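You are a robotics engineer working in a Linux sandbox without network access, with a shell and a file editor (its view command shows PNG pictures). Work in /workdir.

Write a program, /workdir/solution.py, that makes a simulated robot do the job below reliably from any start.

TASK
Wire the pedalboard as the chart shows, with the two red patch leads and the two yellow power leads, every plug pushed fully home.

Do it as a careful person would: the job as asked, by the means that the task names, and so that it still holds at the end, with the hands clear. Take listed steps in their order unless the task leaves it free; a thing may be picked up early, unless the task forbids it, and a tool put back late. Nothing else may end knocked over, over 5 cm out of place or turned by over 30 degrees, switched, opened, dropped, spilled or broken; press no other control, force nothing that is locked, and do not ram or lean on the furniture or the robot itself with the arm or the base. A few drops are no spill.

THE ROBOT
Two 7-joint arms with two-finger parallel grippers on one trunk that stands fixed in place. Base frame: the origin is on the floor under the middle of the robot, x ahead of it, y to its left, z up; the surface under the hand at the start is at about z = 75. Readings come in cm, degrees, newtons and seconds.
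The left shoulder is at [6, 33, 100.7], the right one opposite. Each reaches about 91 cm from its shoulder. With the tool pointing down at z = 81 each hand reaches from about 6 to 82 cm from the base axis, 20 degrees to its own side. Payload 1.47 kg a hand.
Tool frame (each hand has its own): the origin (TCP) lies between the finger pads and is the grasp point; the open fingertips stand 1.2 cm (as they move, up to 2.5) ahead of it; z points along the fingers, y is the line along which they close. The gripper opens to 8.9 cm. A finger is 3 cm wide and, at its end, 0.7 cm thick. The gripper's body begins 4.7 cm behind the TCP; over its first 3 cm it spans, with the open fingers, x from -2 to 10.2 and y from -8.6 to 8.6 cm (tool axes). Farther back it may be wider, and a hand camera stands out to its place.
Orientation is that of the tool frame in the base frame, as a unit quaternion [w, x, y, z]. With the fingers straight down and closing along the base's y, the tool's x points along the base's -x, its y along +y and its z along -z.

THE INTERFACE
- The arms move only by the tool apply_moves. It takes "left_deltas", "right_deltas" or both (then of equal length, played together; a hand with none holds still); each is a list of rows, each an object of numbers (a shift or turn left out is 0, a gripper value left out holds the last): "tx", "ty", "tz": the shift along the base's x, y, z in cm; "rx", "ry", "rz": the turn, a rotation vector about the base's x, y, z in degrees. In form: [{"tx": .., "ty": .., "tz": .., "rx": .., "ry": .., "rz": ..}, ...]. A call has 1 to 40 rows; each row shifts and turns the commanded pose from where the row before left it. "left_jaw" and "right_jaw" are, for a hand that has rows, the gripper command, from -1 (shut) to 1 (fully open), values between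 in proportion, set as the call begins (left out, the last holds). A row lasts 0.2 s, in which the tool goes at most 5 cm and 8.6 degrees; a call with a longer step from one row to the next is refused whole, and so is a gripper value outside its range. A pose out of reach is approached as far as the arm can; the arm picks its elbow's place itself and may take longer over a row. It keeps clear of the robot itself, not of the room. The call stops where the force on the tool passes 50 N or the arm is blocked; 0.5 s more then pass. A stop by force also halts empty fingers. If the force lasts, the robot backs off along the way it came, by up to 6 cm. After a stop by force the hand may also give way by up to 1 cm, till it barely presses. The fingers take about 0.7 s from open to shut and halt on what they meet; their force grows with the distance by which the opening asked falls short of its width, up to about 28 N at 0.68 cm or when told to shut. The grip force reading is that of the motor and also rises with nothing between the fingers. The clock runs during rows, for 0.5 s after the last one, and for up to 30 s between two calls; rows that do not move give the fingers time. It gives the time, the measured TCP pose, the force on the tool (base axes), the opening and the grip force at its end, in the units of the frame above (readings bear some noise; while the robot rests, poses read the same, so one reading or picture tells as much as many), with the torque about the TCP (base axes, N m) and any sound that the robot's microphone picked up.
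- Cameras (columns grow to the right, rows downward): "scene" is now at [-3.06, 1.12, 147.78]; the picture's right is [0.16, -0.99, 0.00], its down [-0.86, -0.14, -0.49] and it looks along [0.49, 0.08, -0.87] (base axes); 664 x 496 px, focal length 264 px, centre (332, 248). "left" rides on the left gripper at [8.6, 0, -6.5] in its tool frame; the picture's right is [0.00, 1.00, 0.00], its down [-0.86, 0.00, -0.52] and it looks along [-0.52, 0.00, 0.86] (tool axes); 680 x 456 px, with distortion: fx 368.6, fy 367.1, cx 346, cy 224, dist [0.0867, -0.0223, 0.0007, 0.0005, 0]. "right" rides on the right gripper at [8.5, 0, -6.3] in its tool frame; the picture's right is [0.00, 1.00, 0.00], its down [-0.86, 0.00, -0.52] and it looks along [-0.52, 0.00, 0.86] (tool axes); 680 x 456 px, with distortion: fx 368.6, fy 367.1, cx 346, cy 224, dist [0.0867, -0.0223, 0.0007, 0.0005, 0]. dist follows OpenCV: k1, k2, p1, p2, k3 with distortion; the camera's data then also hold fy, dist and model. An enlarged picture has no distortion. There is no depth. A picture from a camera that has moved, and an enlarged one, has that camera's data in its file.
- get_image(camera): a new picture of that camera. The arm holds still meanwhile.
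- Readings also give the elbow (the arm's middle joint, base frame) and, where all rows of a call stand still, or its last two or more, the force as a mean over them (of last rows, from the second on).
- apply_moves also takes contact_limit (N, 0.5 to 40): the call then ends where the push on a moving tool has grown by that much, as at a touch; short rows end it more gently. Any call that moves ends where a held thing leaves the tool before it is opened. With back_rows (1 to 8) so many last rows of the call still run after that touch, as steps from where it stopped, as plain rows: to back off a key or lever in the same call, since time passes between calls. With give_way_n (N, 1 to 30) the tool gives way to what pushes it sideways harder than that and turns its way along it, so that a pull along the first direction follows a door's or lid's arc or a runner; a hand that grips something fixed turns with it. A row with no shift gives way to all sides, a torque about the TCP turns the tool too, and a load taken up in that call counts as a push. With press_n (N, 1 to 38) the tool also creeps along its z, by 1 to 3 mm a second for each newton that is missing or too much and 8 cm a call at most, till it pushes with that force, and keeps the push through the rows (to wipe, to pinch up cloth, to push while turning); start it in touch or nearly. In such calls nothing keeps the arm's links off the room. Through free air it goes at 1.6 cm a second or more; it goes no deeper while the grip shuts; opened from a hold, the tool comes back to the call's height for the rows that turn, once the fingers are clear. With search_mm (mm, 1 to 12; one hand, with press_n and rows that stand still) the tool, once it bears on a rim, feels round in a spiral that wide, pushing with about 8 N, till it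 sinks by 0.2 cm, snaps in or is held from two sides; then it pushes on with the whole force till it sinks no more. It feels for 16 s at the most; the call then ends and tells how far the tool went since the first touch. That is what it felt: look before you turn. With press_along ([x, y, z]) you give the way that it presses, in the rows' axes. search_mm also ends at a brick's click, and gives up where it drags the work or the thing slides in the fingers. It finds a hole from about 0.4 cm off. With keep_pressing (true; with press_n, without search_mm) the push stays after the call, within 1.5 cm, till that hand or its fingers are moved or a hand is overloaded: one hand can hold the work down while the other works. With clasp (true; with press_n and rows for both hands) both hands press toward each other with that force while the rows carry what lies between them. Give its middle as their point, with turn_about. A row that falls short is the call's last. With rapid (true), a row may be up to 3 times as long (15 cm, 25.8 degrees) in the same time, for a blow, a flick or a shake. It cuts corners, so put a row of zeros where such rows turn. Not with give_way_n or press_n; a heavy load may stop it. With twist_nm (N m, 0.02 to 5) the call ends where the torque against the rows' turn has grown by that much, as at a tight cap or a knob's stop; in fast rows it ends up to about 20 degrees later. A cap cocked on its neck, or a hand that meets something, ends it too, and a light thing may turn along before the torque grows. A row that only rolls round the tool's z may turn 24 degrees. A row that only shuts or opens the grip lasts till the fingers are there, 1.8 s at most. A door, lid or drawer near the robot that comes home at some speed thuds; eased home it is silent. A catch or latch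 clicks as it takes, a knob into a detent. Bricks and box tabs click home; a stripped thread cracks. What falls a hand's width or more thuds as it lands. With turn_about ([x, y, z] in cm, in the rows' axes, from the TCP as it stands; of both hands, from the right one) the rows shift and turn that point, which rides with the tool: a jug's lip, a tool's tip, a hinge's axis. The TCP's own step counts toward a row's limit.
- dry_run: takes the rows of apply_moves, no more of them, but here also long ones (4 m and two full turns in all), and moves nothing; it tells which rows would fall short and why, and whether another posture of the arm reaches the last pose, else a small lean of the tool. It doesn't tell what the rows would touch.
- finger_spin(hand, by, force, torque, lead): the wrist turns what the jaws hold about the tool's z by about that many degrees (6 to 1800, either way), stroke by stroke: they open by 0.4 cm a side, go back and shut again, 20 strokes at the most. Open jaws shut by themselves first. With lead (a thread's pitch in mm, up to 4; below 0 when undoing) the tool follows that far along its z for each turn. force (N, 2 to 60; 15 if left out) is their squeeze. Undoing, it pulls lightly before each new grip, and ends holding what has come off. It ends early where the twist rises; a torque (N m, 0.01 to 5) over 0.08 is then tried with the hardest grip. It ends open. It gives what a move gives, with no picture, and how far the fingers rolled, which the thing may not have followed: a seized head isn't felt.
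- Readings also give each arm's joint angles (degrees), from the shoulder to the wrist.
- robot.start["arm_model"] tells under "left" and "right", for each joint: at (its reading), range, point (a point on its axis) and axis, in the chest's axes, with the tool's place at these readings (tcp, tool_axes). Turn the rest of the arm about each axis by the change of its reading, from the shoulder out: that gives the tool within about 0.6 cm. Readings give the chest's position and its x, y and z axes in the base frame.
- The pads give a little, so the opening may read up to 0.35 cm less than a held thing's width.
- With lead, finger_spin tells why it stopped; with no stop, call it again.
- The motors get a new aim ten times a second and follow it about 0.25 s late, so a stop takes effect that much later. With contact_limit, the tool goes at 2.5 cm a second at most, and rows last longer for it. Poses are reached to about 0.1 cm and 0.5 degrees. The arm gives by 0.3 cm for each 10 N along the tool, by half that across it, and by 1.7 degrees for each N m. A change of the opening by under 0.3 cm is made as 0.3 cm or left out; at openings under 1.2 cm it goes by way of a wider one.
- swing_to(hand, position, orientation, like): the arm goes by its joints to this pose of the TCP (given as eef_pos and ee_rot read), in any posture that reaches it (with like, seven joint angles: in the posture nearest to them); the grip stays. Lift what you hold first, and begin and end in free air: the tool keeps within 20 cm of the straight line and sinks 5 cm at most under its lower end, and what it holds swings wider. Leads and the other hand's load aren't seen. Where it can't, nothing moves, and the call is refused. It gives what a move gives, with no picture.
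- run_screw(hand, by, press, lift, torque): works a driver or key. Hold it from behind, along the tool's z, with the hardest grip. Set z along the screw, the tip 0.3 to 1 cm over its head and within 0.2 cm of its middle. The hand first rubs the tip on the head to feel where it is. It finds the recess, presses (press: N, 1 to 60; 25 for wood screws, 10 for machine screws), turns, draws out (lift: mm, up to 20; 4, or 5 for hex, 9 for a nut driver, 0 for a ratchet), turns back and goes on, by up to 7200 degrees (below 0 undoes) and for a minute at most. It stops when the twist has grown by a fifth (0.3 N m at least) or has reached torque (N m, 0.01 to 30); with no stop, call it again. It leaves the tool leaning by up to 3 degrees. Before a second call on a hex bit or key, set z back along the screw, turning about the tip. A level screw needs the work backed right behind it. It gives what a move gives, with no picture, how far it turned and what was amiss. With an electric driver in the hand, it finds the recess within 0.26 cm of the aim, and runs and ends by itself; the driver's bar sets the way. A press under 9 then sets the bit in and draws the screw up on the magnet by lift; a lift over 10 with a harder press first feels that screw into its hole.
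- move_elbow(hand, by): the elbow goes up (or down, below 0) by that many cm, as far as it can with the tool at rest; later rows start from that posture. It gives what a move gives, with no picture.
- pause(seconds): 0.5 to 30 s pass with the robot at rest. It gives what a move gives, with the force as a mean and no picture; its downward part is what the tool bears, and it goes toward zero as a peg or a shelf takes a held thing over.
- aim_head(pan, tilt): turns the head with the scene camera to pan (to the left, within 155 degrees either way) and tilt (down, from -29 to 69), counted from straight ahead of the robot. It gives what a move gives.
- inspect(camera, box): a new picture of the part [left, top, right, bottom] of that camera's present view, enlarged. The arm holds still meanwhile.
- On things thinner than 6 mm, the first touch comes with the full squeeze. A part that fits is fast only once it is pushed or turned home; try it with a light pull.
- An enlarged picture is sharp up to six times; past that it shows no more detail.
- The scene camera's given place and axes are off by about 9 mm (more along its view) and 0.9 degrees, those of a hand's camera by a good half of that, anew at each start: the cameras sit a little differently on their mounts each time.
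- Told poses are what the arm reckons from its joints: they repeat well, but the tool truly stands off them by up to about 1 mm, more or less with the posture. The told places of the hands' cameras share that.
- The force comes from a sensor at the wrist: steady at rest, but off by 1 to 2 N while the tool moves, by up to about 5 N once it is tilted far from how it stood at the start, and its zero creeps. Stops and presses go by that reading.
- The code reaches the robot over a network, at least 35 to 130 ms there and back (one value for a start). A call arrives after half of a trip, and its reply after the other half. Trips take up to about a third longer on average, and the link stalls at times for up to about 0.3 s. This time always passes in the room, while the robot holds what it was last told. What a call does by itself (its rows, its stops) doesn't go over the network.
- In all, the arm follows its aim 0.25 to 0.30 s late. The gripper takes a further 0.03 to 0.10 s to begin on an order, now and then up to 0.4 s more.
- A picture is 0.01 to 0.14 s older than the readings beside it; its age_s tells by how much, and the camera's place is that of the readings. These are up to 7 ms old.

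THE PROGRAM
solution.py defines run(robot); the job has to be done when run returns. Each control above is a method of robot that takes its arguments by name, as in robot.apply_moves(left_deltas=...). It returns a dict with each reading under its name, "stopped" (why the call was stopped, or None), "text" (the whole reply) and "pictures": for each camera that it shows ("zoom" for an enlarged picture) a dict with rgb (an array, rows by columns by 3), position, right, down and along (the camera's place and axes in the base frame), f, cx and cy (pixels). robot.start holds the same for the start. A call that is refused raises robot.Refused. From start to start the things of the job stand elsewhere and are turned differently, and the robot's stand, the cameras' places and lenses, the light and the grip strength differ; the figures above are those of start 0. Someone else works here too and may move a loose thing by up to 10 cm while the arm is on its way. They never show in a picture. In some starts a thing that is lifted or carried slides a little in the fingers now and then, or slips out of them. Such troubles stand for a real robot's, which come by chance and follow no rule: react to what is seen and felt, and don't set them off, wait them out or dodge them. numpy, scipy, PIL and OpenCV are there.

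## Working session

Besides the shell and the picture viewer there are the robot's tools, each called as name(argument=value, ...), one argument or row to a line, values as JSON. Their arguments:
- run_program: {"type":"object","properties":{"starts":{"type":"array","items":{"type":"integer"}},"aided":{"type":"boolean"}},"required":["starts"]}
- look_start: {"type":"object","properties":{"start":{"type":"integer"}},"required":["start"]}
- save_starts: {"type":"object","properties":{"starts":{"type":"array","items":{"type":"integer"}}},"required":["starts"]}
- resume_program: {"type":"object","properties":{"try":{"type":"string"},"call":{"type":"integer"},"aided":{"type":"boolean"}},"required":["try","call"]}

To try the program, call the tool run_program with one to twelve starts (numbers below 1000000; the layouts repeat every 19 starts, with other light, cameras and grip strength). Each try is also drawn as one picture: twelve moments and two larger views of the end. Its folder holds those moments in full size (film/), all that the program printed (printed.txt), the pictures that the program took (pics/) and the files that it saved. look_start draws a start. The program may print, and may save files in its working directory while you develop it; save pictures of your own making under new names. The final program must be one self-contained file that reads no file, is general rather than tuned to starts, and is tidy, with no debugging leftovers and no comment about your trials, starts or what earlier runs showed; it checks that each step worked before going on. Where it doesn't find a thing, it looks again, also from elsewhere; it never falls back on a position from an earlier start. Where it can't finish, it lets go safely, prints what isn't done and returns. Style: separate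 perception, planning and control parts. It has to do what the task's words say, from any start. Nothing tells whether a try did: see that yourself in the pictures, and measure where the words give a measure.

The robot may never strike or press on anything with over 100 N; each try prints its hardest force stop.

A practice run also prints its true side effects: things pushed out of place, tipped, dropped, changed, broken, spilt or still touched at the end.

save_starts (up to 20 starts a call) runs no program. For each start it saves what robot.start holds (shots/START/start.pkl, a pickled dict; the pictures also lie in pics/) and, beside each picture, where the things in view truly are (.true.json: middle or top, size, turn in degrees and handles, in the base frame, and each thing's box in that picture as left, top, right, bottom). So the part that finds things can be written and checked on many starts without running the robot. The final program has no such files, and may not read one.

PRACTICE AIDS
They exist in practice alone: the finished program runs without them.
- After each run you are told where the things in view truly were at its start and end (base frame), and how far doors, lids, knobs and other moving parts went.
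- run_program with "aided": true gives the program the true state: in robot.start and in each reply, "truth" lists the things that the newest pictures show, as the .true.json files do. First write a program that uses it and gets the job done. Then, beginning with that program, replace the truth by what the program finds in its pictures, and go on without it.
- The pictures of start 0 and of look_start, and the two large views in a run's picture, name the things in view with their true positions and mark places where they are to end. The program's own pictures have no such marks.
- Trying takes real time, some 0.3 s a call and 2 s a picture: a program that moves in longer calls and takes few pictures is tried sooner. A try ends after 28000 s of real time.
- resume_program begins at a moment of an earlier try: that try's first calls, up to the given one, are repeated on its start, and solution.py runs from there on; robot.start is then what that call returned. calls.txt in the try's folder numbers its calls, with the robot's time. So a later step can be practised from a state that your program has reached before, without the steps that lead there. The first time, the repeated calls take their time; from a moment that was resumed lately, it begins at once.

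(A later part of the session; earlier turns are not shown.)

```bash
cd /workdir && sed -n 420,545p src/f_control.py && cat w/debug.py
```

```text
        self.eyes = Eyes(self.arms)
        self.hands = Hands(self.arms, self.eyes)
        self.troubles = self.arms.troubles
        self.links = None
        self.known = []          # the leads as last seen or handled
        self.taken = []          # the steps so far

    def prepare(self):
        """Read the chart, and measure the board, the table and the cameras' mounts."""
        eyes = self.eyes
        self.park()
        eyes.board = eyes.seek_board()
        links = eyes.read_chart()
        pictures = eyes.picture_sockets()
        eyes.calibrate(pictures, TABLE_Z)
        eyes.calibrate(pictures, self.hands.feel_table(*touching_pose(eyes.glance("scene", []))))
        self.links = links

    def park(self):
        for hand in sorted(HANDS, key=lambda hand: -self.arms.pose(hand).position[2]):
            with suppress(*self.troubles):
                self.arms.park(hand)

    def feasible(self, grasp, way=()):
        poses = [hover_pose(self.eyes.board, grasp.pose), grasp.pose, *way]
        return self.arms.reaches(grasp.hand, poses)

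    def put_down(self, survey, lead, which):
        """Have these hands lay what they still hold on clear table, one after the other."""
        for hand in which:
            if 0.08 < self.arms.width(hand) < 2.5:
                with suppress(*self.troubles):
                    self.arms.carry({hand: resting_way(survey, lead, self.arms.pose(hand))})
            self.hands.let_go(hand)

    def wire(self, survey, step, wired):
        """Put a step's plugs into their sockets; each one that is in joins the lead `wired`."""
        hands, lead = self.hands, step.grasp.lead
        self.arms.carry({step.grasp.hand: step.way})
        if len(step.sockets) == 2:
            with suppress(*self.troubles):
                hands.take_far_end(OTHER[step.grasp.hand], step.spot)
        for hand in HANDS * len(step.sockets):
            self.put_down(survey, lead, [each for each in hands.held if not hands.holds(each)])
            if hand in hands.held:
                with suppress(*self.troubles):
                    if len(step.sockets) == 2:
                        hands.bring(hand, step.sockets[hand])
                    hands.plug_in(hand, step.sockets[hand])
                    wired.plugs.append(plug_in_socket(self.eyes.board, step.sockets[hand]))
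                    hands.let_go(hand)

    def carry_out(self, survey, step):
        hands, grasp, lead = self.hands, step.grasp, step.grasp.lead
        hands.take(grasp)
        if not step.sockets:
            self.arms.carry({grasp.hand: step.way})
        elif not step.way:
            hands.push_home(grasp.hand, grasp.socket)
            hands.snapped.add(grasp.socket)
        else:
            if grasp.socket:
                hands.unplug(grasp.hand, grasp.socket)
            ends = [plug for plug in lead.plugs if plug.socket and plug is not grasp.plug]
            wired = Lead(lead.kind, ends, None)
            self.known = [other for other in self.known if other is not lead] + [wired]
            try:
                self.wire(survey, step, wired)
            finally:
                self.put_down(survey, lead, list(hands.held))

    def unseated(self, survey):
        """The sockets whose plugs stand out, or neither snapped nor show that they are home."""
        return [name for name, by in survey.proud.items()
                if (by is not None and by > 0.35)
                or (name not in self.hands.snapped and (by is None or by > 0.15))]

    def look_round(self):
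        """Survey the table from the head and, while plugs are missing, from the hands too."""
        survey = self.eyes.survey(self.known)
        for hand in HANDS:
            if survey.missing:
                with suppress(*self.troubles):
                    self.arms.move(hand, overview_pose(survey.board, hand))
                    survey = min(survey, self.eyes.glance(hand, self.known),
                                 key=lambda each: each.missing)
                self.park()
        self.known = survey.leads
        return survey

    def advance(self, survey):
        """Take the best step that the arms can make; False where there is none."""
        steps = next_steps(survey, self.links, self.unseated(survey), self.taken)
        step = next((step for step in steps[:40] if self.feasible(step.grasp, step.way)), None)
        if step:
            self.taken.append(step)
            with suppress(*self.troubles):
                self.carry_out(survey, step)
            for hand in list(self.hands.held):
                self.hands.let_go(hand)
        return step is not None

    def work(self):
        """Do the job, and give what is left undone."""
        undone, idle = ["the board and its chart weren't made out"], 0
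        while idle < 4:
            idle += 1
            with suppress(*self.troubles):
                if not self.links:
                    self.prepare()
                survey = self.look_round()
                undone = [f"no lead joins {a} and {b}" for a, b in open_links(survey, self.links)]
                undone += [f"the plug in {name} isn't fully home" for name in self.unseated(survey)]
                if not undone or len(self.taken) == MOST_STEPS:
                    break
                if self.advance(survey):
                    idle = 0
            self.park()
        return undone


def run(robot):
    for item in Job(robot).work():
        print("Not done:", item)


# ---------------- practice-only logging ----------------
import pickle as _pk, time as _time
np.set_printoptions(precision=2, suppress=True, linewidth=220)
_log = open("log.txt", "w"); _S = {"n": 0, "h": 0, "t0": _time.time()}
def L(*a): print(*a, file=_log, flush=True)
def _enc(p):
    p = dict(p); p["rgb"] = cv2.imencode(".png", p["rgb"])[1]; return p
def _wrap(owner, name, after=None, before=None):
    f = getattr(owner, name) if owner else globals()[name]
    def g(*a, **k):
        if before: before(*a, **k)
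        r = f(*a, **k)
        if after: after(r, *a, **k)
        return r
    setattr(owner, name, g) if owner else globals().__setitem__(name, g)
def _loc(p): return _S["job"].eyes.board.local(p)
def _pl(p): return p.socket or "(%.1f,%.1f,%d)" % (*_loc(p.neck)[:2], wrap(yaw_of(p.axis) - _S["job"].eyes.board.yaw))
def _survey(s, views, board, known):
    _S["n"] += 1; _S["survey"] = s
    t = s.table; im = np.zeros(t.points.shape, np.float32); best = np.zeros(t.points.shape[:2])
    for v in views:
        m = v.margin(t.points); c = v.sample(t.points); c *= 95 / max(np.median(c[m > 0]), 60); im[m > best] = c[m > best]; best = np.maximum(best, m)
    im = np.ascontiguousarray(np.clip(im, 0, 255).astype(np.uint8)[:, ::-1])
    def px(P):
        c = t.cells(P); return np.stack([im.shape[1] - 1 - c[..., 1], c[..., 0]], -1).round().astype(np.int32)
    for k, l in enumerate(s.leads):
        col = [(0, 255, 255), (255, 255, 255), (0, 120, 255), (255, 0, 255), (0, 255, 0), (0, 0, 0)][k % 6]
        for q in px(l.cable)[::2]: cv2.circle(im, tuple(map(int, q)), 1, col, -1)
        for p in l.plugs: cv2.line(im, tuple(map(int, px(p.neck))), tuple(map(int, px(p.tip))), col, 1)
    cv2.putText(im, "%d" % _S["n"], (5, 30), 0, 1, (255, 255, 255), 2)
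    cv2.imwrite("sv%02d.jpg" % _S["n"], im[:, :, ::-1])
    _pk.dump(dict(pics=[_enc(v.picture) for v in views], mount=_S["job"].eyes.mounts[_S["cam"]], board=(board.x, board.y, board.table, board.yaw),
                  known=[[(p.kind.colour, p.neck, p.axis, p.socket) for p in l.plugs] for l in known], truth=_S.get("truth")), open("sv%02d.pkl" % _S["n"], "wb"))
    L("SURVEY" if _S["cam"] == "scene" else "HANDVIEW", _S["n"], "call", _S["calls"], "t", _S["job"].arms.reading["t"], "board %.2f %.2f %.2f" % (board.x, board.y, board.yaw), [l.kind.colour[0] + ":" + "-".join(map(_pl, l.plugs)) for l in s.leads],
      {k: v if v is None else round(float(v), 2) for k, v in s.proud.items()})
_wrap(None, "survey_table", _survey)
def _uv(p): return "(%.1f,%.1f)" % tuple(_loc(p)[:2])
def _gr(g): return (_pl(g.plug) if g.plug else "pinch" + _uv(g.pose.position)) + ("^" if 2.8 < g.pose.position[2] - _S["job"].eyes.board.table < 4 else "") + " %s %d/%.1f" % (g.hand, g.pose.yaw, g.opening)
def _step(self, survey, st):
    two = st.sockets and len(st.sockets) == 2; b = survey.board
    L("STEP", st.grasp.lead.kind.colour[0], _gr(st.grasp), "->", "+".join(st.sockets.values()) if st.sockets else "TOW " + _uv(st.way[1].position),
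      "HANG" + "LOW" * (len(st.way) > 4) + "BACK" * st.grasp.backward + " w%d" % winding(st.grasp.lead, st.grasp.plug) if two else "",
      "@" + _uv(st.spot) if st.spot is not None else "", "RESEAT" if not st.way else "", "c%.1f" % st.cost)
_wrap(Job, "carry_out", before=_step)
_hp = hanging_plug
def hanging_plug(views, place):
    t0 = _time.process_time(); r = _hp(views, place); _S["g"] = _S.get("g", 0) + 1
    T = [t for t in _S.get("truth") or [] if t["name"] == "power plug" and np.linalg.norm(place - t["centre"]) < 12]
    true = np.array(T[0]["centre"]) + 1.1 * UP if T else None
    L("  hang", _S["g"], r and r.neck - place, "err", r.neck - true if r and T else None, "true", true - place if T else None, T and T[0].get("tilt"), "%.1fs" % (_time.process_time() - t0))
    _pk.dump(dict(pics=[_enc(v.picture) for v in views], mounts=_S["job"].eyes.mounts, hand=_S["catcher"], place=place, true=true), open("hang%02d.pkl" % _S["g"], "wb"))
    return Plug(POWER, true, -UP) if T and FALLBACK and not (r and np.linalg.norm(r.neck - true) < 0.6) else r
FALLBACK = False
_wrap(Hands, "catch", lambda r, self, hand, place: L("  caught", self.holds(hand), self.arms.width(hand), *[self.arms.reading[h + "_joint angles"] for h in (hand, OTHER[hand])]), lambda self, hand, place: _S.__setitem__("catcher", hand))
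def _inhand(pose, e, T):
    T = [t for t in T or [] if t["name"].endswith("plug")]
    if not T: return None, ""
    w = pose.place(e); c = (w.tip + w.tail) / 2; best = min(T, key=lambda t: np.linalg.norm(c - t["centre"]))
    return best, "truth-prior %s tilt %s yaw %.0f" % ((np.array(best["centre"]) - c) @ pose.axes, best.get("tilt"), wrap(best["yaw"] + 90 - yaw_of(w.axis)))
def _held(r, view, offset, pose, e):
    _S["h"] += 1; eyes = _S["job"].eyes; best, tr = _inhand(pose, r[0], _S.get("truth")); b = eyes.board; hand = _S["hand"]
    L("  held", _S["h"], "s %.2f dtip" % r[1], (r[0].tip - e.tip)[::2] * [np.sign(e.axis[0]), -1], "pitch %.1f" % np.degrees(np.arcsin(-r[0].axis[2])), "off", offset.round(), "w", eyes.arms.width(hand), tr)
    _pk.dump(dict(hand=hand, side=_enc(view.picture), mounts=eyes.mounts, offset=offset, board=(b.x, b.y, b.table, b.yaw),
                  pose=(pose.position, pose.yaw, pose.tilt, pose.lean), e=(e.kind.colour, e.neck, e.axis), truth=best), open("held%02d.pkl" % _S["h"], "wb"))
_wrap(None, "held_plug", _held)
def _close(r, view, board, plug): L("  close", r and _pl(r))
_wrap(None, "close_look", _close)
_wrap(Hands, "plug_in", before=lambda self, hand, socket: _S.__setitem__("hand", hand))
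def _pre_push(self, hand, socket): _S["push"] = (hand, self.held[hand], socket, self.arms.force(hand), [])
def _post_push(r, self, hand, socket):
    tr = _S.pop("push")[-1]
    L("  push", socket, r, socket in self.snapped, "n", len(tr), "peak %.1f" % max(x[3] for x in tr), "end(u,v,h)", np.array(tr[-1][:3]), "|", " ".join("%.2f:%.0f/%.0f" % (-x[0], x[3], x[4]) for x in tr if x[3] > 2 or x[4] > 2))
_wrap(Hands, "push_home", _post_push, _pre_push)
def _post_pull(r, self, hand, socket):
    L("  pull", " ".join("%.2f:%.0f/%.0f" % (-x[0], x[3], x[4]) for x in _S.pop("push")[-1]))
_wrap(Hands, "unplug", _post_pull, _pre_push)
_wrap(Arms, "park", lambda r, self, hand: L("    park", hand, self.reading[hand + "_elbow"], self.reading[hand + "_joint angles"]))
class _Spy:
    def __init__(s, r): s.r = r; s.start = r.start; s.Refused = r.Refused; _S["calls"] = 0
    def __getattr__(s, name):
        def call(**k):
            _S["calls"] += 1
            try: r = getattr(s.r, name)(**k)
            except s.Refused as e: L("  REFUSED", name, str(e)[:200]); raise
            if name == "swing_to": L("  swing", k["hand"])
            if r.get("truth") and r.get("pictures"): _S["truth"] = r["truth"]
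            extra = [l for l in r["text"].split("\n") if not l.startswith(("t:", "left", "right", "chest", "head"))]
            if name == "dry_run":
                if "every row" not in r["text"]: L("  dry:", r["text"][:200].replace("\n", " "))
            elif name == "apply_moves":
                if extra and extra != ["heard: snap"]: L("  [%d]" % _S["calls"], extra)
                if "push" in _S:
                    hand, held, socket, f0, tr = _S["push"]; a = _S["job"].arms; a.reading = r; b = _S["job"].eyes.board
                    f = a.force(hand) - f0; tip = b.local(a.pose(hand).place(held).tip) - b.local(b.socket(socket)); pu = -f @ b.inward
                    tr.append((*tip, pu, np.linalg.norm(f + pu * b.inward)))
            return r
        return call
_wrap(Job, "put_down", before=lambda self, s, l, which: which and L("  PUTDOWN", which, [self.arms.width(h) for h in which]))
_wrap(Hands, "let_go", before=lambda *a: ("push" in _S and L("  trace", " ".join("%.2f:%.0f/%.0f" % (-x[0], x[3], x[4]) for x in _S.pop("push")[-1]))))
_wrap(Job, "__init__", lambda r, self, robot: _S.__setitem__("job", self))
_wrap(Trouble, "__init__", before=lambda self, *a: L("  TROUBLE", _S["calls"], *a))
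_wrap(Eyes, "calibrate", lambda r, self, *a: (L("CAL table %.2f" % self.board.table, *self.mounts.values()), _pk.dump(self.mounts, open("mounts.pkl", "wb"))))
_wrap(Eyes, "glance", before=lambda self, camera, known: _S.__setitem__("cam", camera))
_wrap(Eyes, "survey", before=lambda self, known: _S.__setitem__("cam", "scene"))
_run = run
def run(robot):
    _run(_Spy(robot)); L("END real %.0f s" % (_time.time() - _S["t0"]))
MOST_STEPS = 14
```

```bash
cd /workdir && sed -n 1,330p src/e_plan.py
```

```text
# ======================================================================================
# Planning: which plug next, with which hand, and by which way
#
# The cables are springy and the plugs roll. A short red lead is wired one end after the other.
# A long yellow one would whip about, so it is hung up and then held by both its plugs.
# ======================================================================================

SHOULDERS = {hand: np.array([6.0, 33.0 * SIDE[hand], 100.7]) for hand in HANDS}
EASY_YAW = {hand: -40.0 * SIDE[hand] for hand in HANDS}      # the middle of a wrist's range
PARKED = {hand: Pose(np.array([30.0, 48.0 * SIDE[hand], 108.0]), -70.0 * SIDE[hand])
          for hand in HANDS}
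PARKED_JOINTS = [15.0, -47.0, -29.0, 130.0, -21.0, 92.0, -77.0]      # with the elbow drawn back
HOVER_HEIGHT = 13.5       # of the TCP: the fingertips pass over the knobs
CARRY_HEIGHT = 18.0       # of the TCP: a held lead's cable passes over the others
LOW_TIPS = 0.1            # height of the fingertips in a grasp on the table
HIGH_TIPS = 0.45          # the same where they have to shut above a cable
STAND_OFF = 1.5           # between a plug's tip and its socket before it goes in
HANG = np.array([0.0, 7.0, 36.0])      # from the far plug of a hanging lead to the left hand

# Points on the hand, with the fingers nearly shut: toward the camera, across, above the tips.
HAND_POINTS = np.array(
    [(x, side * y, h)
     for h, depth, y in ((0, 1.5, 2.1), (3, 1.6, 3.3), (5, 2.0, 4.3), (7.2, 2.0, 4.7))
     for x in (-depth, 0, depth) for side in (-1, -0.5, 0, 0.5, 1)]
    + [(x, y, 7.4) for x in (4, 6, 8, 10.3) for y in (-2.6, 0, 2.6)])


@dataclass
class Grasp:
    """A hand's pose on a lead's plug or, without one, on its cable; and the fingers' opening.

    A grasp is `backward` where the plug's tip points away from the hand's camera.
    """
    lead: Lead
    plug: Plug
    hand: str
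    pose: Pose
    opening: float
    backward: bool
    cost: float

    @property
    def socket(self):
        return self.plug and self.plug.socket


@dataclass
class Step:
    """Take hold of a lead, carry it along `way`, and put each hand's plug into its socket.

    Without sockets the way ends on the table; without a way the plug is only pushed on in its
    socket. `spot` is where the way is to leave the lead's other plug.
    """
    grasp: Grasp
    way: list
    cost: float
    sockets: dict = None
    spot: np.ndarray = None


# ---- poses ----

def hover_pose(board, pose, height=HOVER_HEIGHT):
    return pose.at_height(board.table + height)


def grasp_pose(point, yaw, tips):
    """The pose with the fingers round a point and their tips at the level `tips`."""
    return Pose(np.r_[point[:2], tips + FINGER_REACH], yaw)


def grip_point(plug):
    return plug.at(plug.kind.barrel - GRIP_SETBACK)


def plug_in_hand(plug, pose):
    """A plug in the frame of the tool that has shut on it, centred between the pads."""
    neck, axis = (plug.neck - pose.position) @ pose.axes, plug.axis @ pose.axes
    return Plug(plug.kind, neck * [1, 0, 1], unit(axis * [1, 0, 1]))


def aimed_pose(board, hand, held, socket, distance=STAND_OFF):
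    """The tool pose that points a held plug straight at a socket, its tip that far from it.

    At a far socket the hand leans toward its shoulder, which only rolls the plug. Its camera dips
    no further than keeps it off the knobs.
    """
    facing, hole = np.sign(held.axis[0]), board.socket(socket)
    yaw = EASY_YAW[hand] + wrap(board.yaw + 90 * (1 - facing) - EASY_YAW[hand])
    lean = -25.0 * facing * SIDE[hand] * ramp(gap(hole, SHOULDERS[hand]), 65, 75)
    pose = Pose(np.zeros(3), yaw, max(facing * np.degrees(np.arcsin(held.axis[2])), -12.0), lean)
    return pose.shifted(hole - distance * board.inward - pose.place(held).tip)


def viewing_pose(target, yaw, tilt, distance):
    """The tool pose from which the hand's camera looks at a point from that distance."""
    axes = Pose(target, yaw, tilt).axes
    return Pose(target - axes @ (distance * CAMERA_AXES[2] + CAMERA), yaw, tilt)


def watching_pose(board, hand, socket):
    """The pose from which a hand sees a socket and the plug before it from the side."""
    side = SIDE[hand]
    pose = Pose(board.at(18.0, SOCKETS[socket][0] + 28.5 * side, SOCKET_HEIGHT + 19.0),
                board.yaw + 90 * side, -20.0)
    return pose.shifted(-pose.axes @ CAMERA)


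def calibration_pose(board, hand, number):
    """One of six poses from which a hand's camera sees the sockets from different sides."""
    along, turn, tilt, distance = ((0, 0, -25, 30), (0, 0, -22, 19), (3, 45, -15, 20),
                                   (3, -15, -15, 20), (-5, 0, -2, 24), (0, 25, -30, 24))[number]
    side = SIDE[hand]
    middle = np.clip(10 * side - board.y / 2, -16, 16)
    return viewing_pose(board.at(0, middle + along * side, SOCKET_HEIGHT),
                        board.yaw + (turn - 180) * side, tilt, distance)


def overview_pose(board, hand):
    """The pose from which a hand's camera sees the table before the board."""
    return viewing_pose(board.at(5.0, 11.0 * SIDE[hand]), board.yaw - 180 * SIDE[hand], 0.0, 48.0)


def way_between(board, start, goal):
    """Back from the board, up, across and down again."""
    back = start.shifted(-board.inward * max(0.0, 5.5 - board.local(start.position)[0]))
    return [back] + [hover_pose(board, pose, CARRY_HEIGHT) for pose in (back, goal)] + [goal]


# ---- what an arm can reach, and where the fingers have room ----

def reach_strain(hand, places):
    """How hard places are to reach with the fingers down: 0 at ease, 1 at about the limit."""
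    distance = gap(places, SHOULDERS[hand])
    furthest = np.interp(places[..., 2], (85, 105, 120), (71, 64, 52))
    return np.maximum(np.maximum((distance - furthest + 14) / 14, (32 - distance) / 10), 0)


def reach_cost(hand, places):
    effort = reach_strain(hand, places)
    return 3 * effort ** 2 + 25 * ramp(effort, 0.8, 1.1)


def strain(hand, pose):
    """How awkward a pose is for an arm and its wrist, on the same scale."""
    below_wrist = pose.position - 25.0 * pose.axes[:, 2] * [1, 1, 0]
    return max(reach_strain(hand, below_wrist), (abs(pose.yaw - EASY_YAW[hand]) - 110) / 55)


def wrist_poses(point, yaw, tips):
    """The hands and poses in reach that lay the fingers along a line, also the other way round."""
    for hand, halves in itertools.product(HANDS, range(-2, 3)):
        pose = grasp_pose(point, wrap(yaw) + 180.0 * halves, tips)
        if strain(hand, pose) < 1.2:
            yield hand, pose, halves % 2 == 1


def board_clearance(survey, pose):
    """Least distance between a hand that stands on the table and the board with its plugs."""
    points = (pose.position - UP * FINGER_REACH + HAND_POINTS[:, :1] * heading(pose.yaw)
              + HAND_POINTS[:, 1:2] * heading(pose.yaw + 90) + HAND_POINTS[:, 2:] * UP)
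    u, v, h = survey.board.local(points).T
    least = np.maximum(u - 0.3, abs(v) - BOARD_HALF_LENGTH).min()
    for name in survey.proud:
        place, kind = SOCKETS[name]
        outside = [u - kind.barrel - kind.boot, abs(v - place) - kind.radius,
                   h - SOCKET_HEIGHT - kind.radius]
        least = min(least, np.max(outside, axis=0).min())
    return least


def lead_chain(lead):
    """Points along a whole lead, from tip to tip, with their radii."""
    kind = lead.kind
    along = np.arange(-kind.boot, kind.barrel + kind.shaft, 0.4)
    radii = np.where((along < 0) | (along > kind.barrel), kind.shaft_radius, kind.radius)
    ends = [np.c_[plug.at(along), radii] for plug in lead.plugs]
    cable = np.c_[lead.cable, np.full(len(lead.cable), kind.cable_radius)]
    return np.concatenate([end[::-1] for end in ends[:1]] + [cable] + ends[1:])


def clutter(survey, without=None, near=None, spare=0.0):
    """Points on all leads, with their radii; left out are a lead, or its part round a point.

    The height of a cable in the air isn't seen, so it counts twice along the line of sight.
    """
    parts, table = [np.zeros((0, 4))], survey.board.table
    for lead in survey.leads:
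        chain = lead_chain(lead)
        if lead is without:
            if near is None:
                continue
            run = np.r_[0, np.cumsum(gap(chain[1:], chain[:-1]))]
            nearest = np.linalg.norm(chain[:, :3] - near, axis=1).argmin()
            chain = chain[abs(run - run[nearest]) > spare]
        aloft = chain[(chain[:, 2] > table + 0.4) & (chain[:, 3] < 0.25)]
        higher = np.minimum(aloft[:, 2:3] + 3, table + SOCKET_HEIGHT)
        parts += [chain, np.c_[survey.view.onto(aloft[:, :3], higher), aloft[:, 3]]]
    return np.concatenate(parts)


def loose_plugs(survey, without):
    """The middles of the plugs that lie on the table, but for those of one lead."""
    return np.reshape([grip_point(plug) for lead in survey.leads if lead is not without
                       for plug in lead.plugs if not plug.socket], (-1, 3))


def nearest_gap(places, things):
    return np.min(gap(places[..., None, :], things), axis=-1, initial=9.0)


def finger_room(things, point, yaw, opening, tips):
    """Least distance between things and the patch that the fingers come down on and sweep."""
    things = things[things[:, 2] + things[:, 3] > tips]
    offsets = things[:, :3] - point
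    along = abs(offsets @ heading(yaw)) - FINGER_HALF_WIDTH
    across = abs(offsets @ heading(yaw + 90)) - opening / 2 - FINGER_THICKNESS
    outside = np.hypot(np.maximum(along, 0), np.maximum(across, 0))
    return np.min(outside + np.minimum(np.maximum(along, across), 0) - things[:, 3], initial=5.0)


def ground_cost(survey, things, places):
    """What it costs to have a plug lie at each of these places: 0 in the clear."""
    u, v, _ = np.moveaxis(survey.board.local(places), -1, 0)
    room = nearest_gap(places, things)
    return (12 * ramp(room, 3.6, 1.6) + 3 * ramp(room, 8.0, 3.0) + ramp(u, 13, 9)
            + 12 * ramp(u, 8, 4) + 12 * ramp(abs(v), 22, 30)
            + 8 * ramp(survey.table.inland(places), 6.0, 2.0))


def open_ground(survey, things):
    """Places before the board, and the cost of having a plug at each."""
    places = survey.board.at(*(grid.ravel() for grid in np.mgrid[10:25.0, -26:26.0]))
    return places, ground_cost(survey, things, places)


# ---- grasps ----

def standing_grasps(survey, lead, plug, point, yaw, tips, opening, cost):
    """The grasps with the fingers at a place on the table that keep the hand off the board."""
    grasps = []
    for hand, pose, backward in wrist_poses(point, yaw, survey.board.table + tips):
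        margin = board_clearance(survey, pose)
        if margin > 0.4:
            extra = 2 * ramp(margin, 1.5, 0.4) + 3 * strain(hand, pose) ** 2
            grasps.append(Grasp(lead, plug, hand, pose, opening, backward, cost + extra))
    return grasps


def plug_grasps(survey, lead, plug):
    """The ways to take a plug by its barrel, on the table or in its socket.

    In a tight place a finger comes down close beside it, and may roll a neighbour aside a little.
    """
    kind, point, yaw = plug.kind, grip_point(plug), yaw_of(plug.axis)
    things = clutter(survey, lead, point, kind.shaft + GRIP_SETBACK + 0.5)
    things, fits = things[gap(things, point) < 5], []
    if plug.socket:
        tips, opening = SOCKET_HEIGHT - kind.radius - 0.2, 2 * kind.radius + 1.0
        room = finger_room(things, point, yaw, opening, survey.board.table + tips)
        return [Grasp(lead, plug, hand, pose, opening, backward,
                      6 * ramp(room, 0.3, -0.5) + 3 * strain(hand, pose) ** 2)
                for hand, pose, backward in wrist_poses(point, yaw, survey.board.table + tips)]
    for tips, left, right in itertools.product((LOW_TIPS, min(HIGH_TIPS, kind.radius - 0.11)),
                                               (0.7, 0.4, 0.15), (0.7, 0.4, 0.15)):
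        middle = point + (left - right) / 2 * heading(yaw + 90)
        opening = 2 * kind.radius + left + right
        room = finger_room(things, middle, yaw, opening, survey.board.table + tips)
        cost = (2 * ramp(room, 1.0, 0.2) + 6 * ramp(room, 0.2, -0.2) + 2 * (tips > LOW_TIPS)
                + ramp(np.array([left, right]), 0.7, 0.15) ** 2 @ (1.5, 1.5))
        fits += [(middle, yaw, tips, opening, cost)] * bool(room > -0.2)
    return fits and standing_grasps(survey, lead, plug, *min(fits, key=lambda fit: fit[-1]))


def firm(grasp):
    """Whether the fingertips reach far enough down a plug's sides to carry it high."""
    return grasp.pose.position[2] - FINGER_REACH < grasp.plug.neck[2] - 0.2


def free_plugs(survey, lead):
    return [plug for plug in lead.plugs if any(map(firm, plug_grasps(survey, lead, plug)))]


def pinches(survey, lead, index):
    """The ways to pinch a lead's cable at one of its points, which is enough to drag it."""
    point, yaw = lead.cable[index], yaw_of(lead.cable[index + 2] - lead.cable[index - 2])
    room = finger_room(clutter(survey, lead, point, 4.0), point, yaw, 1.4, survey.board.table)
    if room < 0 or survey.table.inland(point) < 1.5:
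        return []
    return standing_grasps(survey, lead, None, point, yaw, 0.0, 1.4, 3 + 4 * ramp(room, 1, 0))


def start_pose(board, grasp):
    """Where a hand's way begins: on the table, or before the socket that it has drawn from."""
    way_out = bool(grasp.socket) * (STAND_OFF + grasp.lead.kind.shaft)
    return grasp.pose.shifted(-way_out * board.inward)


# ---- steps that wire a lead ----

def winding(lead, plug):
    """How far a lead turns in all, from its other end to this plug's tip (left is positive)."""
    path = np.r_[lead.cable_from(plug)[::-1], [plug.tip]]
    return wrap(np.diff(yaw_of(np.diff(path, axis=0)))).sum()


def aimings(survey, lead, plug, socket):
    """The grasps that can bring a plug before a socket, each with the pose there and a cost."""
    for grasp in plug_grasps(survey, lead, plug):
        aimed = aimed_pose(survey.board, grasp.hand, plug_in_hand(plug, grasp.pose), socket)
        effort = strain(grasp.hand, aimed.shifted(survey.board.inward * (STAND_OFF + 2)))
        if effort < 1.3:
            yield grasp, aimed, (grasp.cost + 3 * grasp.backward + 3 * effort ** 2
                                 + 0.1 * abs(aimed.lean) + gap(plug.neck, aimed.position) / 15)


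def finishes(survey, lead, plug, socket):
    """The ways to put in the loose plug of a lead whose other end is in."""
    for grasp, aimed, cost in aimings(survey, lead, plug, socket):
        twisted = abs(winding(lead, plug) + aimed.yaw - grasp.pose.yaw) > 360
        way = way_between(survey.board, grasp.pose, aimed)
        yield Step(grasp, way, cost + 3 * twisted, {grasp.hand: socket})


def landing_cost(survey, lead, socket, curl):
    """How bad the place is that a short lead's free plug swings to when the other one goes in.

    `curl` is the side to which the cable then bends away from the socket.
    """
    board, things, place = survey.board, clutter(survey, lead), SOCKETS[socket][0]
```

```bash
cd /workdir && sed -n 330,630p src/e_plan.py
```

```text
    board, things, place = survey.board, clutter(survey, lead), SOCKETS[socket][0]
    rests = [board.at(12.4 + u, place + 13.6 * curl + v) for u in (-1, 0, 1) for v in (-1, 0, 1)]
    room = np.array([[finger_room(things, rest, board.yaw + 72 * curl, 2.4, board.table + tips)
                      for tips in (LOW_TIPS, HIGH_TIPS)] for rest in rests])
    cable = board.at(np.linspace(17, 13, 4), place + np.linspace(2, 11, 4) * curl)
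    return (ramp(room, 0.4, -0.6).mean(0) @ (6, 12)
            + 7 * ramp(nearest_gap(cable, loose_plugs(survey, lead)).min(), 3.2, 1.8))


def layings(survey, lead, plug, socket, mate):
    """The ways to begin a short lead: hang it up, let its free plug down aside, and plug it in."""
    board, turning, costs = survey.board, winding(lead, plug), {}
    for curl in (1, -1):
        crossed = curl * (SOCKETS[mate][0] - SOCKETS[socket][0]) < 0
        costs[curl] = (landing_cost(survey, lead, socket, curl) + 2.5 * crossed
                       + 12 * ramp(curl * turning, 0, -120))
    for (grasp, aimed, cost), curl in itertools.product(aimings(survey, lead, plug, socket), costs):
        spot = board.at(12.0, SOCKETS[socket][0] + 19 * curl)
        top = replace(aimed, position=spot + 9.0 * board.inward + 32.5 * UP)
        way = [hover_pose(board, start_pose(board, grasp), 24.0), top, top.shifted(-4 * UP),
               aimed.shifted(3 * UP), aimed]
        yield Step(grasp, way, cost + costs[curl] + 3 * strain(grasp.hand, top) ** 2,
                   {grasp.hand: socket}, spot)


def lifted_pose(board, pose):
    return replace(hover_pose(board, pose, CARRY_HEIGHT), tilt=0.0, lean=0.0)


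def way_out(survey, grasp):
    """How a hand first gets its lead out from under wired ones, low over the table; and a cost."""
    board, start, chain = survey.board, start_pose(survey.board, grasp), lead_chain(grasp.lead)
    loops = [other.cable for other in survey.leads if other.sockets and other is not grasp.lead]
    above = [loop for loop in loops if nearest_gap(chain, loop).min() < 0.6]
    if grasp.socket or not above:
        return [start], 0.0
    length = 7.0 + np.max((start.position - np.concatenate(above)) @ board.inward, initial=-7.0)
    way = [start.shifted(2.5 * UP - out * board.inward) for out in (0, length)]
    if nearest_gap(np.linspace(way[0].position, way[1].position), np.concatenate(loops)).min() < 1.2:
        return [start], 14.0
    return way, 2.0


def hanging_place(board, hand):
    """Where a long lead's far plug is to hang from a hand: ahead of the robot, over the table."""
    x, _, z = board.at(19.0, 0.0, 18.6)
    return np.array([x, 4.0 * SIDE[hand], z])


def hanging_way(board, grasp, start):
    """The way on which a hand lifts a long lead clear of the table, its plug pointing outward."""
    side, facing = SIDE[grasp.hand], -1 if grasp.backward else 1
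    top = Pose(hanging_place(board, grasp.hand) + HANG * [1, side, 1],
               90.0 * side * facing, -35.0 * facing)
    lifted = lifted_pose(board, start)
    return [lifted, lifted.shifted((top.position - lifted.position) * [0.3, 0.3, 0.65]), top]


def catching_pose(hand, neck, short=0.0):
    """The pose with level fingers round a power plug that hangs tip down, or that much short."""
    pose = Pose(grip_point(Plug(POWER, neck, -UP)), 75.0 * SIDE[hand], -90.0)
    return pose.shifted(-(FINGER_REACH - 1.2 + short) * pose.axes[:, 2])


def spread_pose(hand, pose, place):
    """The pose, fingers down again, in which a hand holds its end of a lead caught at a place."""
    return Pose(place + [0.0, 13.0 * SIDE[hand], 2.0], pose.yaw)


def touching(survey, lead):
    """The kinds of the loose leads that lie on or under this one."""
    return [other.kind for other in survey.leads if other is not lead and not other.sockets
            and nearest_gap(lead_chain(lead), lead_chain(other)).min() < 0.8]


def two_handed(survey, lead, plug, link):
    """The ways to begin a long lead at this plug, for both hands to wire it together.

    It ends up as a plain loop where the hand takes the end that curls toward its own side.
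    """
    sockets = dict(zip(HANDS, sorted(link, key=lambda name: -SOCKETS[name][0])))
    for grasp in plug_grasps(survey, lead, plug):
        way, cost = way_out(survey, grasp)
        way += hanging_way(survey.board, grasp, way[-1])
        cost += (grasp.cost + 4 * grasp.backward + 8 * len(touching(survey, lead))
                 + 3 * ramp(SIDE[grasp.hand] * winding(lead, plug), 0, 120)
                 + 30 * (not firm(grasp)) + 3 * ramp(survey.table.inland(plug.neck), 8, 2)
                 + reach_cost(grasp.hand, way[-2].position))
        yield Step(grasp, way, cost, sockets, hanging_place(survey.board, grasp.hand))


def span(link):
    return abs(SOCKETS[link[0]][0] - SOCKETS[link[1]][0])


def loop_ground(board, link):
    """Points of the table that a link's lead will hang over."""
    (left, kind), (right, _) = SOCKETS[link[0]], SOCKETS[link[1]]
    reach = 4 + np.sqrt(kind.cable ** 2 - span(link) ** 2) / 2
    across = np.linspace(left, right, int(span(link)))
    return board.at(*np.meshgrid(np.arange(4, reach), across)).reshape(-1, 3)


def open_links(survey, links):
    """The links that no lead makes yet."""
    return [link for link in links
            if not any(set(lead.sockets) == set(link) for lead in survey.leads)]


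def wait_cost(link, todo):
    """Short links come first, so that the long leads come to lie on top; above all the red."""
    low, high = sorted(SOCKETS[name][0] for name in link)
    return sum(16.0 if SOCKETS[other[0]][1] is JACK and low < SOCKETS[other[0]][0] < high else 3.0
               for other in todo if span(other) < span(link) - 1)


def haul_cost(survey, lead, link, todo):
    """What it costs in carrying to give that link to this lead rather than to the other one."""
    def haul(lead, link):
        return gap(lead.cable.mean(0), sum(map(survey.board.socket, link)) / 2) ** 2 / 100

    costs = [haul(lead, link) + haul(other, second) - haul(lead, second) - haul(other, link)
             for other in survey.leads if other is not lead and other.kind is lead.kind
             for second in todo if second != link and SOCKETS[second[0]][1] is lead.kind]
    return np.clip(max(costs, default=0.0), 0, 8)


def burial_cost(survey, lead, link):
    """What it costs that this link's lead will hang over others that have yet to be taken.

    A red loop stays in the air, so it does no harm to a yellow lead that keeps a plug free.
    """
    ground, cost = loop_ground(survey.board, link), 0.0
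    for other in survey.leads:
        if other is lead or other.sockets:
            continue
        if lead.kind is POWER:
            cost += 24 * ramp(nearest_gap(lead_chain(other), ground), 1.5, 0.5).mean() ** 0.5
        if other.kind is POWER:
            plugs = free_plugs(survey, other) or other.plugs
            cost += 18 * ramp(max(nearest_gap(grip_point(plug), ground) for plug in plugs), 3, 2)
    return cost


def wiring_steps(survey, links):
    """Steps that finish a lead, begin one, or begin a begun one anew, each with an extra cost."""
    todo, begun = open_links(survey, links), any(len(lead.sockets) == 1 for lead in survey.leads)
    for lead, link in itertools.product(survey.leads, todo):
        if (SOCKETS[link[0]][1] is not lead.kind or len(lead.sockets) == 2
                or any(name in survey.proud and name not in lead.sockets for name in link)):
            continue
        choice = (wait_cost(link, todo) + haul_cost(survey, lead, link, todo)
                  + burial_cost(survey, lead, link))
        for plug in lead.plugs:
            extra = choice + (9 if plug.socket else 25 * begun)
            if lead.sockets and not plug.socket:
                extra, steps = 0, [step for socket, mate in (link, link[::-1]) if mate in lead.sockets
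                                   for step in finishes(survey, lead, plug, socket)]
            elif lead.kind is POWER:
                steps = two_handed(survey, lead, plug, link)
            else:
                steps = [*layings(survey, lead, plug, *link), *layings(survey, lead, plug, *link[::-1])]
            yield from ((step, extra) for step in steps)


# ---- steps that clear the way ----

def outline(lead):
    """Five places along a lead: its plugs, and its cable at each quarter between them."""
    places = lead.cable[np.linspace(0, len(lead.cable) - 1, 5).astype(int)]
    places[[0, -1][:len(lead.plugs)]] = [grip_point(plug) for plug in lead.plugs]
    return places


def dragged(lead, point, moves):
    """A lead's outline after each of these straight moves of a hand that holds it at a point.

    What lies near the hand goes with it, and the rest trails as a chain of rods does.
    """
    before, held = outline(lead), 4 * gap(lead.cable, point).argmin() / (len(lead.cable) - 1)
    after = np.tile(before, (len(moves), 1, 1))
    for share, k in itertools.product(np.linspace(0, 1, 9), np.argsort(abs(np.arange(5) - held))):
        if abs(k - held) < 0.8:
            after[:, k] = before[k] + share * moves
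        else:
            leader = k + int(np.sign(held - k))
            rod = gap(before[k], before[leader]) * unit(after[:, k] - after[:, leader])
            after[:, k] = after[:, leader] + rod
    return after


def lying_cost(survey, lead, things, outlines):
    """What it costs to have a lead dragged into each of these outlines: 0 in the clear.

    One plug has to be fit to take; neither may stray over the table's edge or onto other leads.
    """
    plugs, travel = outlines[:, [0, -1]], gap(outlines, outline(lead))
    other_legs = np.linspace(outlines[:, [-1, 0]], outlines[:, [-2, 1]], 6)
    crowding = 12 * ramp(gap(plugs, other_legs).min(0), 3.6, 1.6)
    stray = 0.2 * travel + 3 * ramp(travel, 0.3, 2.0)
    falling = ramp(survey.table.inland(outlines) - stray, 2.0, -1.0) * ramp(travel, 0.3, 2.0)
    shoving = ramp(nearest_gap(outlines, clutter(survey, lead)[::2]), 2.5, 1.0)
    return ((ground_cost(survey, things, plugs) + crowding)[:, :len(lead.plugs)].min(1)
            + falling @ (25, 5, 5, 5, 25) + 3 * (shoving * ramp(travel, 1, 4)).sum(1)
            + 3 * len(touching(survey, lead)) * np.minimum(travel.mean(1), 6)
            + 12 * ramp(survey.board.local(outlines)[..., 0].min(1), 3.5, 1.0))


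def drags(survey, lead, reserved):
    """The ways to drag a loose lead low over the table, clear of all else and of `reserved`.

    A lead that is held by its cable may spring open, so that is done well off the table's edge.
    """
    board, things = survey.board, clutter(survey, lead)[::2, :3]
    bearings, lengths = np.meshgrid(np.arange(0.0, 360.0, 15.0), (2, 3, 4, 6, 8, 10, 12, 15))
    moves = (heading(bearings) * lengths[..., None]).reshape(-1, 3)
    holds = ([plug_grasps(survey, lead, plug) for plug in lead.plugs]
             + [pinches(survey, lead, index) for index in range(6, len(lead.cable) - 6, 4)])
    for grasps in filter(None, holds):
        grasp = min(grasps, key=lambda each: each.cost)
        start = grasp.pose.shifted(0.3 * UP)
        ends = start.position + moves
        track = np.linspace(start.position, ends, 7)[2:]
        costs = (lying_cost(survey, lead, np.r_[things, reserved],
                            dragged(lead, start.position, moves))
                 + 0.3 * lengths.ravel() + 6 * ramp(nearest_gap(track, things), 3.0, 1.0).max(0)
                 + 20 * ramp(survey.table.inland(ends), 4 if grasp.plug else 11, 2)
                 + reach_cost(grasp.hand, ends))
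        end = start.shifted(moves[costs.argmin()])
        if board_clearance(survey, end) > 0.4:
            yield Step(grasp, [start, end], costs.min() + grasp.cost)


def lies_well(survey, lead, reserved):
    """Whether a loose lead has a plug that can be taken, also once `reserved` is taken up."""
    return any(nearest_gap(grip_point(plug), reserved) > 3.0 for plug in free_plugs(survey, lead))


def blocked_plugs(survey, lead):
    """The red plugs on the table that can't be taken only because this lead lies in the way."""
    without = replace(survey, leads=[other for other in survey.leads if other is not lead])
    return [plug for other in without.leads if other.kind is JACK for plug in other.plugs
            if not any(plug_grasps(survey, other, end) for end in other.plugs if not end.socket)
            and not plug.socket and plug_grasps(without, other, plug)]


def clearing_steps(survey, links):
    """Steps that drag a loose lead which lies badly or is in the way, each with an extra cost."""
    todo, begun = open_links(survey, links), any(len(lead.sockets) == 1 for lead in survey.leads)
    for lead in survey.leads:
        if lead.sockets or not any(SOCKETS[link[0]][1] is lead.kind for link in todo):
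            continue
        blocked = [grip_point(plug) for plug in blocked_plugs(survey, lead)]
        loops = [point for link in todo if SOCKETS[link[0]][1] is JACK and lead.kind is POWER
                 for point in loop_ground(survey.board, link)]
        reserved = np.reshape(blocked + loops, (-1, 3))
        extra = 3 if blocked else 3 + 14 * begun + 25 * lies_well(survey, lead, reserved)
        yield from ((step, extra) for step in drags(survey, lead, reserved))


def touching_pose(survey):
    """A hand and a pose with its fingertips on the barest part of the table."""
    places, _ = open_ground(survey, clutter(survey))
    room = np.minimum(nearest_gap(places, clutter(survey)), survey.table.inland(places))
    place = places[room.argmax()]
    hand = min(HANDS, key=lambda hand: reach_strain(hand, place))
    return hand, grasp_pose(place, PARKED[hand].yaw, survey.board.table)


def resting_way(survey, lead, pose):
    """The way on which a hand lays the plug that it holds on clear table close by."""
    places, costs = open_ground(survey, clutter(survey, lead))
    place = places[(costs + 0.4 * gap(places, pose.position)).argmin()]
    return way_between(survey.board, pose, grasp_pose(place, pose.yaw, survey.board.table + 0.4))


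# ---- the choice ----

def repeat_cost(step, old):
    """What a step costs on top for being like one that has been taken and has led back here."""
    new_pose, old_pose = step.grasp.pose, old.grasp.pose
    same_place = gap(new_pose.position, old_pose.position) < 1.5
    same_hold = step.grasp.hand == old.grasp.hand and abs(new_pose.yaw - old_pose.yaw) < 30
    if step.way and step.grasp.socket:
        return 3 * (old.spot is not None and gap(step.spot, old.spot) < 5) + same_place * same_hold
    return 3 * same_place * (1 + same_hold) + 2 * (not step.sockets and not old.sockets)


def next_steps(survey, links, unseated, taken):
    """All steps that may help now, best first; `unseated` are sockets whose plugs aren't home."""
    options = [(Step(grasp, [], grasp.cost, {grasp.hand: plug.socket}), -20)
               for lead in survey.leads for plug in lead.plugs if plug.socket in unseated
               for grasp in plug_grasps(survey, lead, plug)]
    options += [*wiring_steps(survey, links), *clearing_steps(survey, links)]
    steps = [replace(step, cost=step.cost + extra + sum(repeat_cost(step, old) for old in taken))
             for step, extra in options]
    return sorted(steps, key=lambda step: step.cost)
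```

```bash
cd /workdir && cat src/a_geometry.py && ls runs | tail -20 && cat w/lgs.sh w/p2.py
```

```text
"""Wire a pedalboard as its chart shows, with two red patch leads and two yellow power leads.

The file has four parts: geometry, perception (pictures to facts), planning (facts to the next
step) and control (steps to motions). Lengths are in cm, angles in degrees, forces in newtons.
"""
import itertools
from contextlib import suppress
from dataclasses import astuple, dataclass, replace
from functools import cached_property

import cv2
import numpy as np
from scipy import ndimage, optimize
from scipy.spatial.transform import Rotation

# ======================================================================================
# Geometry: the parts of the job, frames and cameras
# ======================================================================================

UP = np.array([0.0, 0.0, 1.0])
HANDS = ("left", "right")
SIDE = {"left": 1, "right": -1}
OTHER = {"left": "right", "right": "left"}
TABLE_Z = 75.0


@dataclass(frozen=True)
class Kind:
    """A kind of lead: the sizes of its plugs, its cable and the socket that takes it."""
    colour: str
    shaft: float
    shaft_radius: float
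    barrel: float
    radius: float
    boot: float
    boot_radius: float
    boot_end: float
    cable: float
    cable_radius: float
    rings: tuple


JACK = Kind("red", 3.0, 0.3175, 3.0, 0.7, 1.2, 0.56, 0.29, 23.7, 0.22, (0.36, 0.78))
POWER = Kind("yellow", 1.0, 0.275, 2.4, 0.5, 1.2, 0.4, 0.23, 37.6, 0.17, (0.33, 0.44, 0.62))
KINDS = (JACK, POWER)

# Sockets from left to right: place along the board's front (left is positive) and kind.
SOCKETS = {
    "fuzz IN": (22.4, JACK), "fuzz OUT": (14.8, JACK),
    "chorus IN": (10.0, JACK), "chorus DC": (6.2, POWER), "chorus OUT": (2.4, JACK),
    "delay IN": (-2.4, JACK), "delay DC": (-6.2, POWER), "delay OUT": (-10.0, JACK),
    "supply 18V": (-14.8, POWER), "supply 12V": (-18.6, POWER), "supply 9V": (-22.4, POWER),
}
SOCKET_HEIGHT = 5.4
PEDAL_PITCH = 12.4
PEDAL_HEIGHT = 8.0
KNOB_HEIGHT = 9.4
BOARD_HALF_LENGTH = 25.4
BOARD_DEPTH = 12.2

# A hand's camera in the tool's frame: its place, and its picture's right, down and along.
CAMERA = np.array([8.6, 0.0, -6.5])
CAMERA_AXES = np.array([[0.0, 1.0, 0.0], [-0.855, 0.0, -0.519], [-0.519, 0.0, 0.855]])
FINGER_REACH = 2.52       # from the TCP to the tips of nearly shut fingers
FINGER_HALF_WIDTH = 1.5
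FINGER_THICKNESS = 0.7
GRIP_SETBACK = 1.8        # from the front of a plug's barrel to the middle of the pads


def unit(vector):
    return vector / np.maximum(np.linalg.norm(vector, axis=-1, keepdims=True), 1e-9)


def heading(yaw, pitch=0.0):
    """Unit vector with that compass angle and that rise."""
    yaw, pitch = np.radians(np.broadcast_arrays(yaw, pitch))
    return np.stack([np.cos(yaw) * np.cos(pitch), np.sin(yaw) * np.cos(pitch), np.sin(pitch)], -1)


def yaw_of(vector):
    return np.degrees(np.arctan2(vector[..., 1], vector[..., 0]))


def wrap(angle):
    return (angle + 180.0) % 360.0 - 180.0


def gap(a, b):
    """Level distance between points."""
    return np.linalg.norm(a[..., :2] - b[..., :2], axis=-1)


@dataclass(frozen=True)
class Board:
    """The board's frame: u runs out of its front, v to the left, h up from the table."""
    x: float
    y: float
    table: float
    yaw: float

    @property
    def inward(self):
        return heading(self.yaw)

    def at(self, u, v, h=0.0):
        u, v, h = (np.asarray(c, float)[..., None] for c in (u, v, h))
        origin = np.array([self.x, self.y, self.table])
        return origin - u * self.inward + v * heading(self.yaw + 90) + h * UP

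    def local(self, points):
        axes = np.array([-self.inward, heading(self.yaw + 90), UP])
        return (points - np.array([self.x, self.y, self.table])) @ axes.T

    def socket(self, name):
        return self.at(0.0, SOCKETS[name][0], SOCKET_HEIGHT)

    def moved_from(self, other):
        return max(gap(self.at(0, v), other.at(0, v)) for v in (-22.0, 22.0))


@dataclass(frozen=True, eq=False)
class Plug:
    """A plug: `neck` is on its axis where boot and barrel meet; `axis` points to the tip."""
    kind: Kind
    neck: np.ndarray
    axis: np.ndarray
    socket: str = None

    def at(self, along):
        return self.neck + np.asarray(along, float)[..., None] * self.axis

    @property
    def tip(self):
        return self.at(self.kind.barrel + self.kind.shaft)

    @property
    def tail(self):
        return self.at(-self.kind.boot)


@dataclass(eq=False)
class Lead:
    """A lead: its plugs as far as seen, and its cable from the first of them on."""
    kind: Kind
    plugs: list
    cable: np.ndarray

    @property
    def sockets(self):
        return [plug.socket for plug in self.plugs if plug.socket]

    def cable_from(self, plug):
        return self.cable if plug is self.plugs[0] else self.cable[::-1]


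@dataclass(frozen=True, eq=False)
class Pose:
    """A tool pose, fingers down: the hand's camera stands out along `yaw`, raised by `tilt`.

    The yaw counts whole turns, as the wrist does.
    """
    position: np.ndarray
    yaw: float
    tilt: float = 0.0
    lean: float = 0.0

    @property
    def axes(self):
        turn = Rotation.from_euler("ZXY", [self.yaw, self.lean, -self.tilt], degrees=True)
        return turn.as_matrix() @ np.diag([1.0, -1.0, -1.0])

    def shifted(self, shift):
        return replace(self, position=self.position + shift)

    def at_height(self, z):
        return self.shifted(UP * (z - self.position[2]))

    def place(self, plug):
        """A plug given in the tool's frame, in the base frame."""
        return Plug(plug.kind, self.position + self.axes @ plug.neck, self.axes @ plug.axis)


class View:
    """A picture with its camera; `mount` is the camera's shift and turn from its told pose."""

    def __init__(self, picture, mount=np.zeros(6)):
        self.picture = picture
        self.rgb = picture["rgb"]
        axes = np.array([picture["right"], picture["down"], picture["along"]], float).T
        self.position = np.array(picture["position"], float) + axes @ mount[:3]
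        self.axes = axes @ Rotation.from_rotvec(mount[3:], degrees=True).as_matrix()
        self.focal = np.array([picture["f"], picture.get("fy", picture["f"])], float)
        self.centre = np.array([picture["cx"], picture["cy"]], float)
        self.distortion = picture.get("dist", (0.0,) * 5)
        self.size = np.array(self.rgb.shape[1::-1])

    def project(self, points):
        local = (points - self.position) @ self.axes
        depth = np.maximum(local[..., 2], 1e-3)
        x, y = np.clip(local[..., 0] / depth, -1.8, 1.8), np.clip(local[..., 1] / depth, -1.8, 1.8)
        k1, k2, p1, p2, k3 = self.distortion
        r = x * x + y * y
        gain = 1 + r * (k1 + r * (k2 + r * k3))
        bent = [x * gain + 2 * p1 * x * y + p2 * (r + 2 * x * x),
                y * gain + 2 * p2 * x * y + p1 * (r + 2 * y * y)]
        return np.stack(bent, -1) * self.focal + self.centre

    def margin(self, points):
        """How far inside the picture the points fall, in pixels."""
        pixels = self.project(points)
        return np.minimum(pixels, self.size - 1 - pixels).min(-1)

    def sample(self, points):
        """The colours seen at a two-dimensional grid of points."""
        pixels = self.project(points).astype(np.float32)
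        colours = cv2.remap(self.rgb.astype(np.float32), pixels[..., 0], pixels[..., 1],
                            cv2.INTER_CUBIC, borderMode=cv2.BORDER_REPLICATE)
        return np.clip(colours, 0, 255)

    def box(self, points):
        """The part of the picture that holds the points."""
        pixels = self.project(np.reshape(points, (-1, 3)))
        low = np.clip(pixels.min(0), 0, self.size - 20)
        return [int(c) for c in np.r_[low, np.clip(pixels.max(0), low + 20, self.size)]]

    def onto(self, points, z):
        """Where the lines of sight through the points meet the level plane at z."""
        rays = points - self.position
        return self.position + rays * ((z - self.position[2]) / rays[..., 2:])


032_start235
032_start236
032_start237
032_start238
032_start240
032_start241
032_start244
033_start229
033_start230
033_start237
033_start247
033_start248
033_start249
033_start253
033_start258
033_start261
033_start262
033_start264
033_start265
034_start253
#!/bin/bash
# very short log: no good held/push lines
W=${W:-200} w/lg.sh "$@" | grep -v -e '^  push .* True True' -e '^  held [0-9]* s 0\.[5-9]' -e '^  swing' -e '^  caught True' -e '^  hang .*err .-\?0.[01][0-9]* \+-\?0.[01][0-9]* \+-\?0.[012]' -e '^  hang .*err . 0.[01][0-9]* \+-\?0.[01][0-9]* \+-\?0.[012]' -e '^  held [0-9]* s 0\.4'
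import sys,time; sys.path.insert(0,'/workdir/w')
from lay import *
exec(open('/workdir/src/e_plan.py').read())
np.set_printoptions(precision=1,suppress=True,linewidth=200)
LINKS=[('fuzz OUT','chorus IN'),('chorus OUT','delay IN'),('chorus DC','supply 9V'),('delay DC','supply 12V')]
def pl(b,p): return p.socket or "(%.0f,%.0f,%d)" % (*b.local(p.neck)[:2], wrap(yaw_of(p.axis) - b.yaw))
def uv(b,p): return "(%.0f,%.0f)"%tuple(b.local(p)[:2])
def how(st): return 'L'*(len(st.way)>4)+'B'*st.grasp.backward
def show(b,st):
    g=st.grasp;w=(pl(b,g.plug) if g.plug else 'pinch'+uv(b,g.pose.position))+('^' if 2.8<g.pose.position[2]-b.table<4 else '')
    to='+'.join(st.sockets.values()) if st.sockets else uv(b,st.way[-1].position)
    if not st.sockets: to="TOW"+uv(b,st.way[1].position)
    if st.sockets and len(st.sockets)==2: to=to[:5]+how(st)
    return f"{g.lead.kind.colour[0]}{w}>{to}{' @'+uv(b,st.spot) if st.spot is not None else ''} {g.hand[0]}{g.pose.yaw:.0f}/{g.opening:.1f} c{st.cost:.1f}"
def loads(f):
    d=pickle.load(open(f,'rb'))
    for p in d['pics']: p['rgb']=cv2.imdecode(p['rgb'],1)
    b=Board(*d['board']);K={'red':JACK,'yellow':POWER}
    known=[Lead(K[l[0][0]],[Plug(K[c],n,a,s) for c,n,a,s in l],None) for l in d['known'] if l]
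    return [View(p,d['mount']) for p in d['pics']],b,known,d
def distinct(b,steps,n):
    out=[];seen=set()
    for x in steps:
        k=show(b,x).rsplit(' ',2)[0]
        if k not in seen: seen.add(k);out.append(show(b,x))
        if len(out)==n: break
    return ' | '.join(out)
if __name__=='__main__':
  for f in sys.argv[1:] or range(19):
    if str(f).isdigit(): V,b=layout(int(f));known=[]
    else: V,b,known,d=loads(f)
    t0=time.time();s=survey_table(V,b,known);t1=time.time()
    st=next_steps(s,LINKS,[],[])
    print(str(f)[-20:],'%.1f %.1f'%(t1-t0,time.time()-t1),distinct(b,st,3))
```

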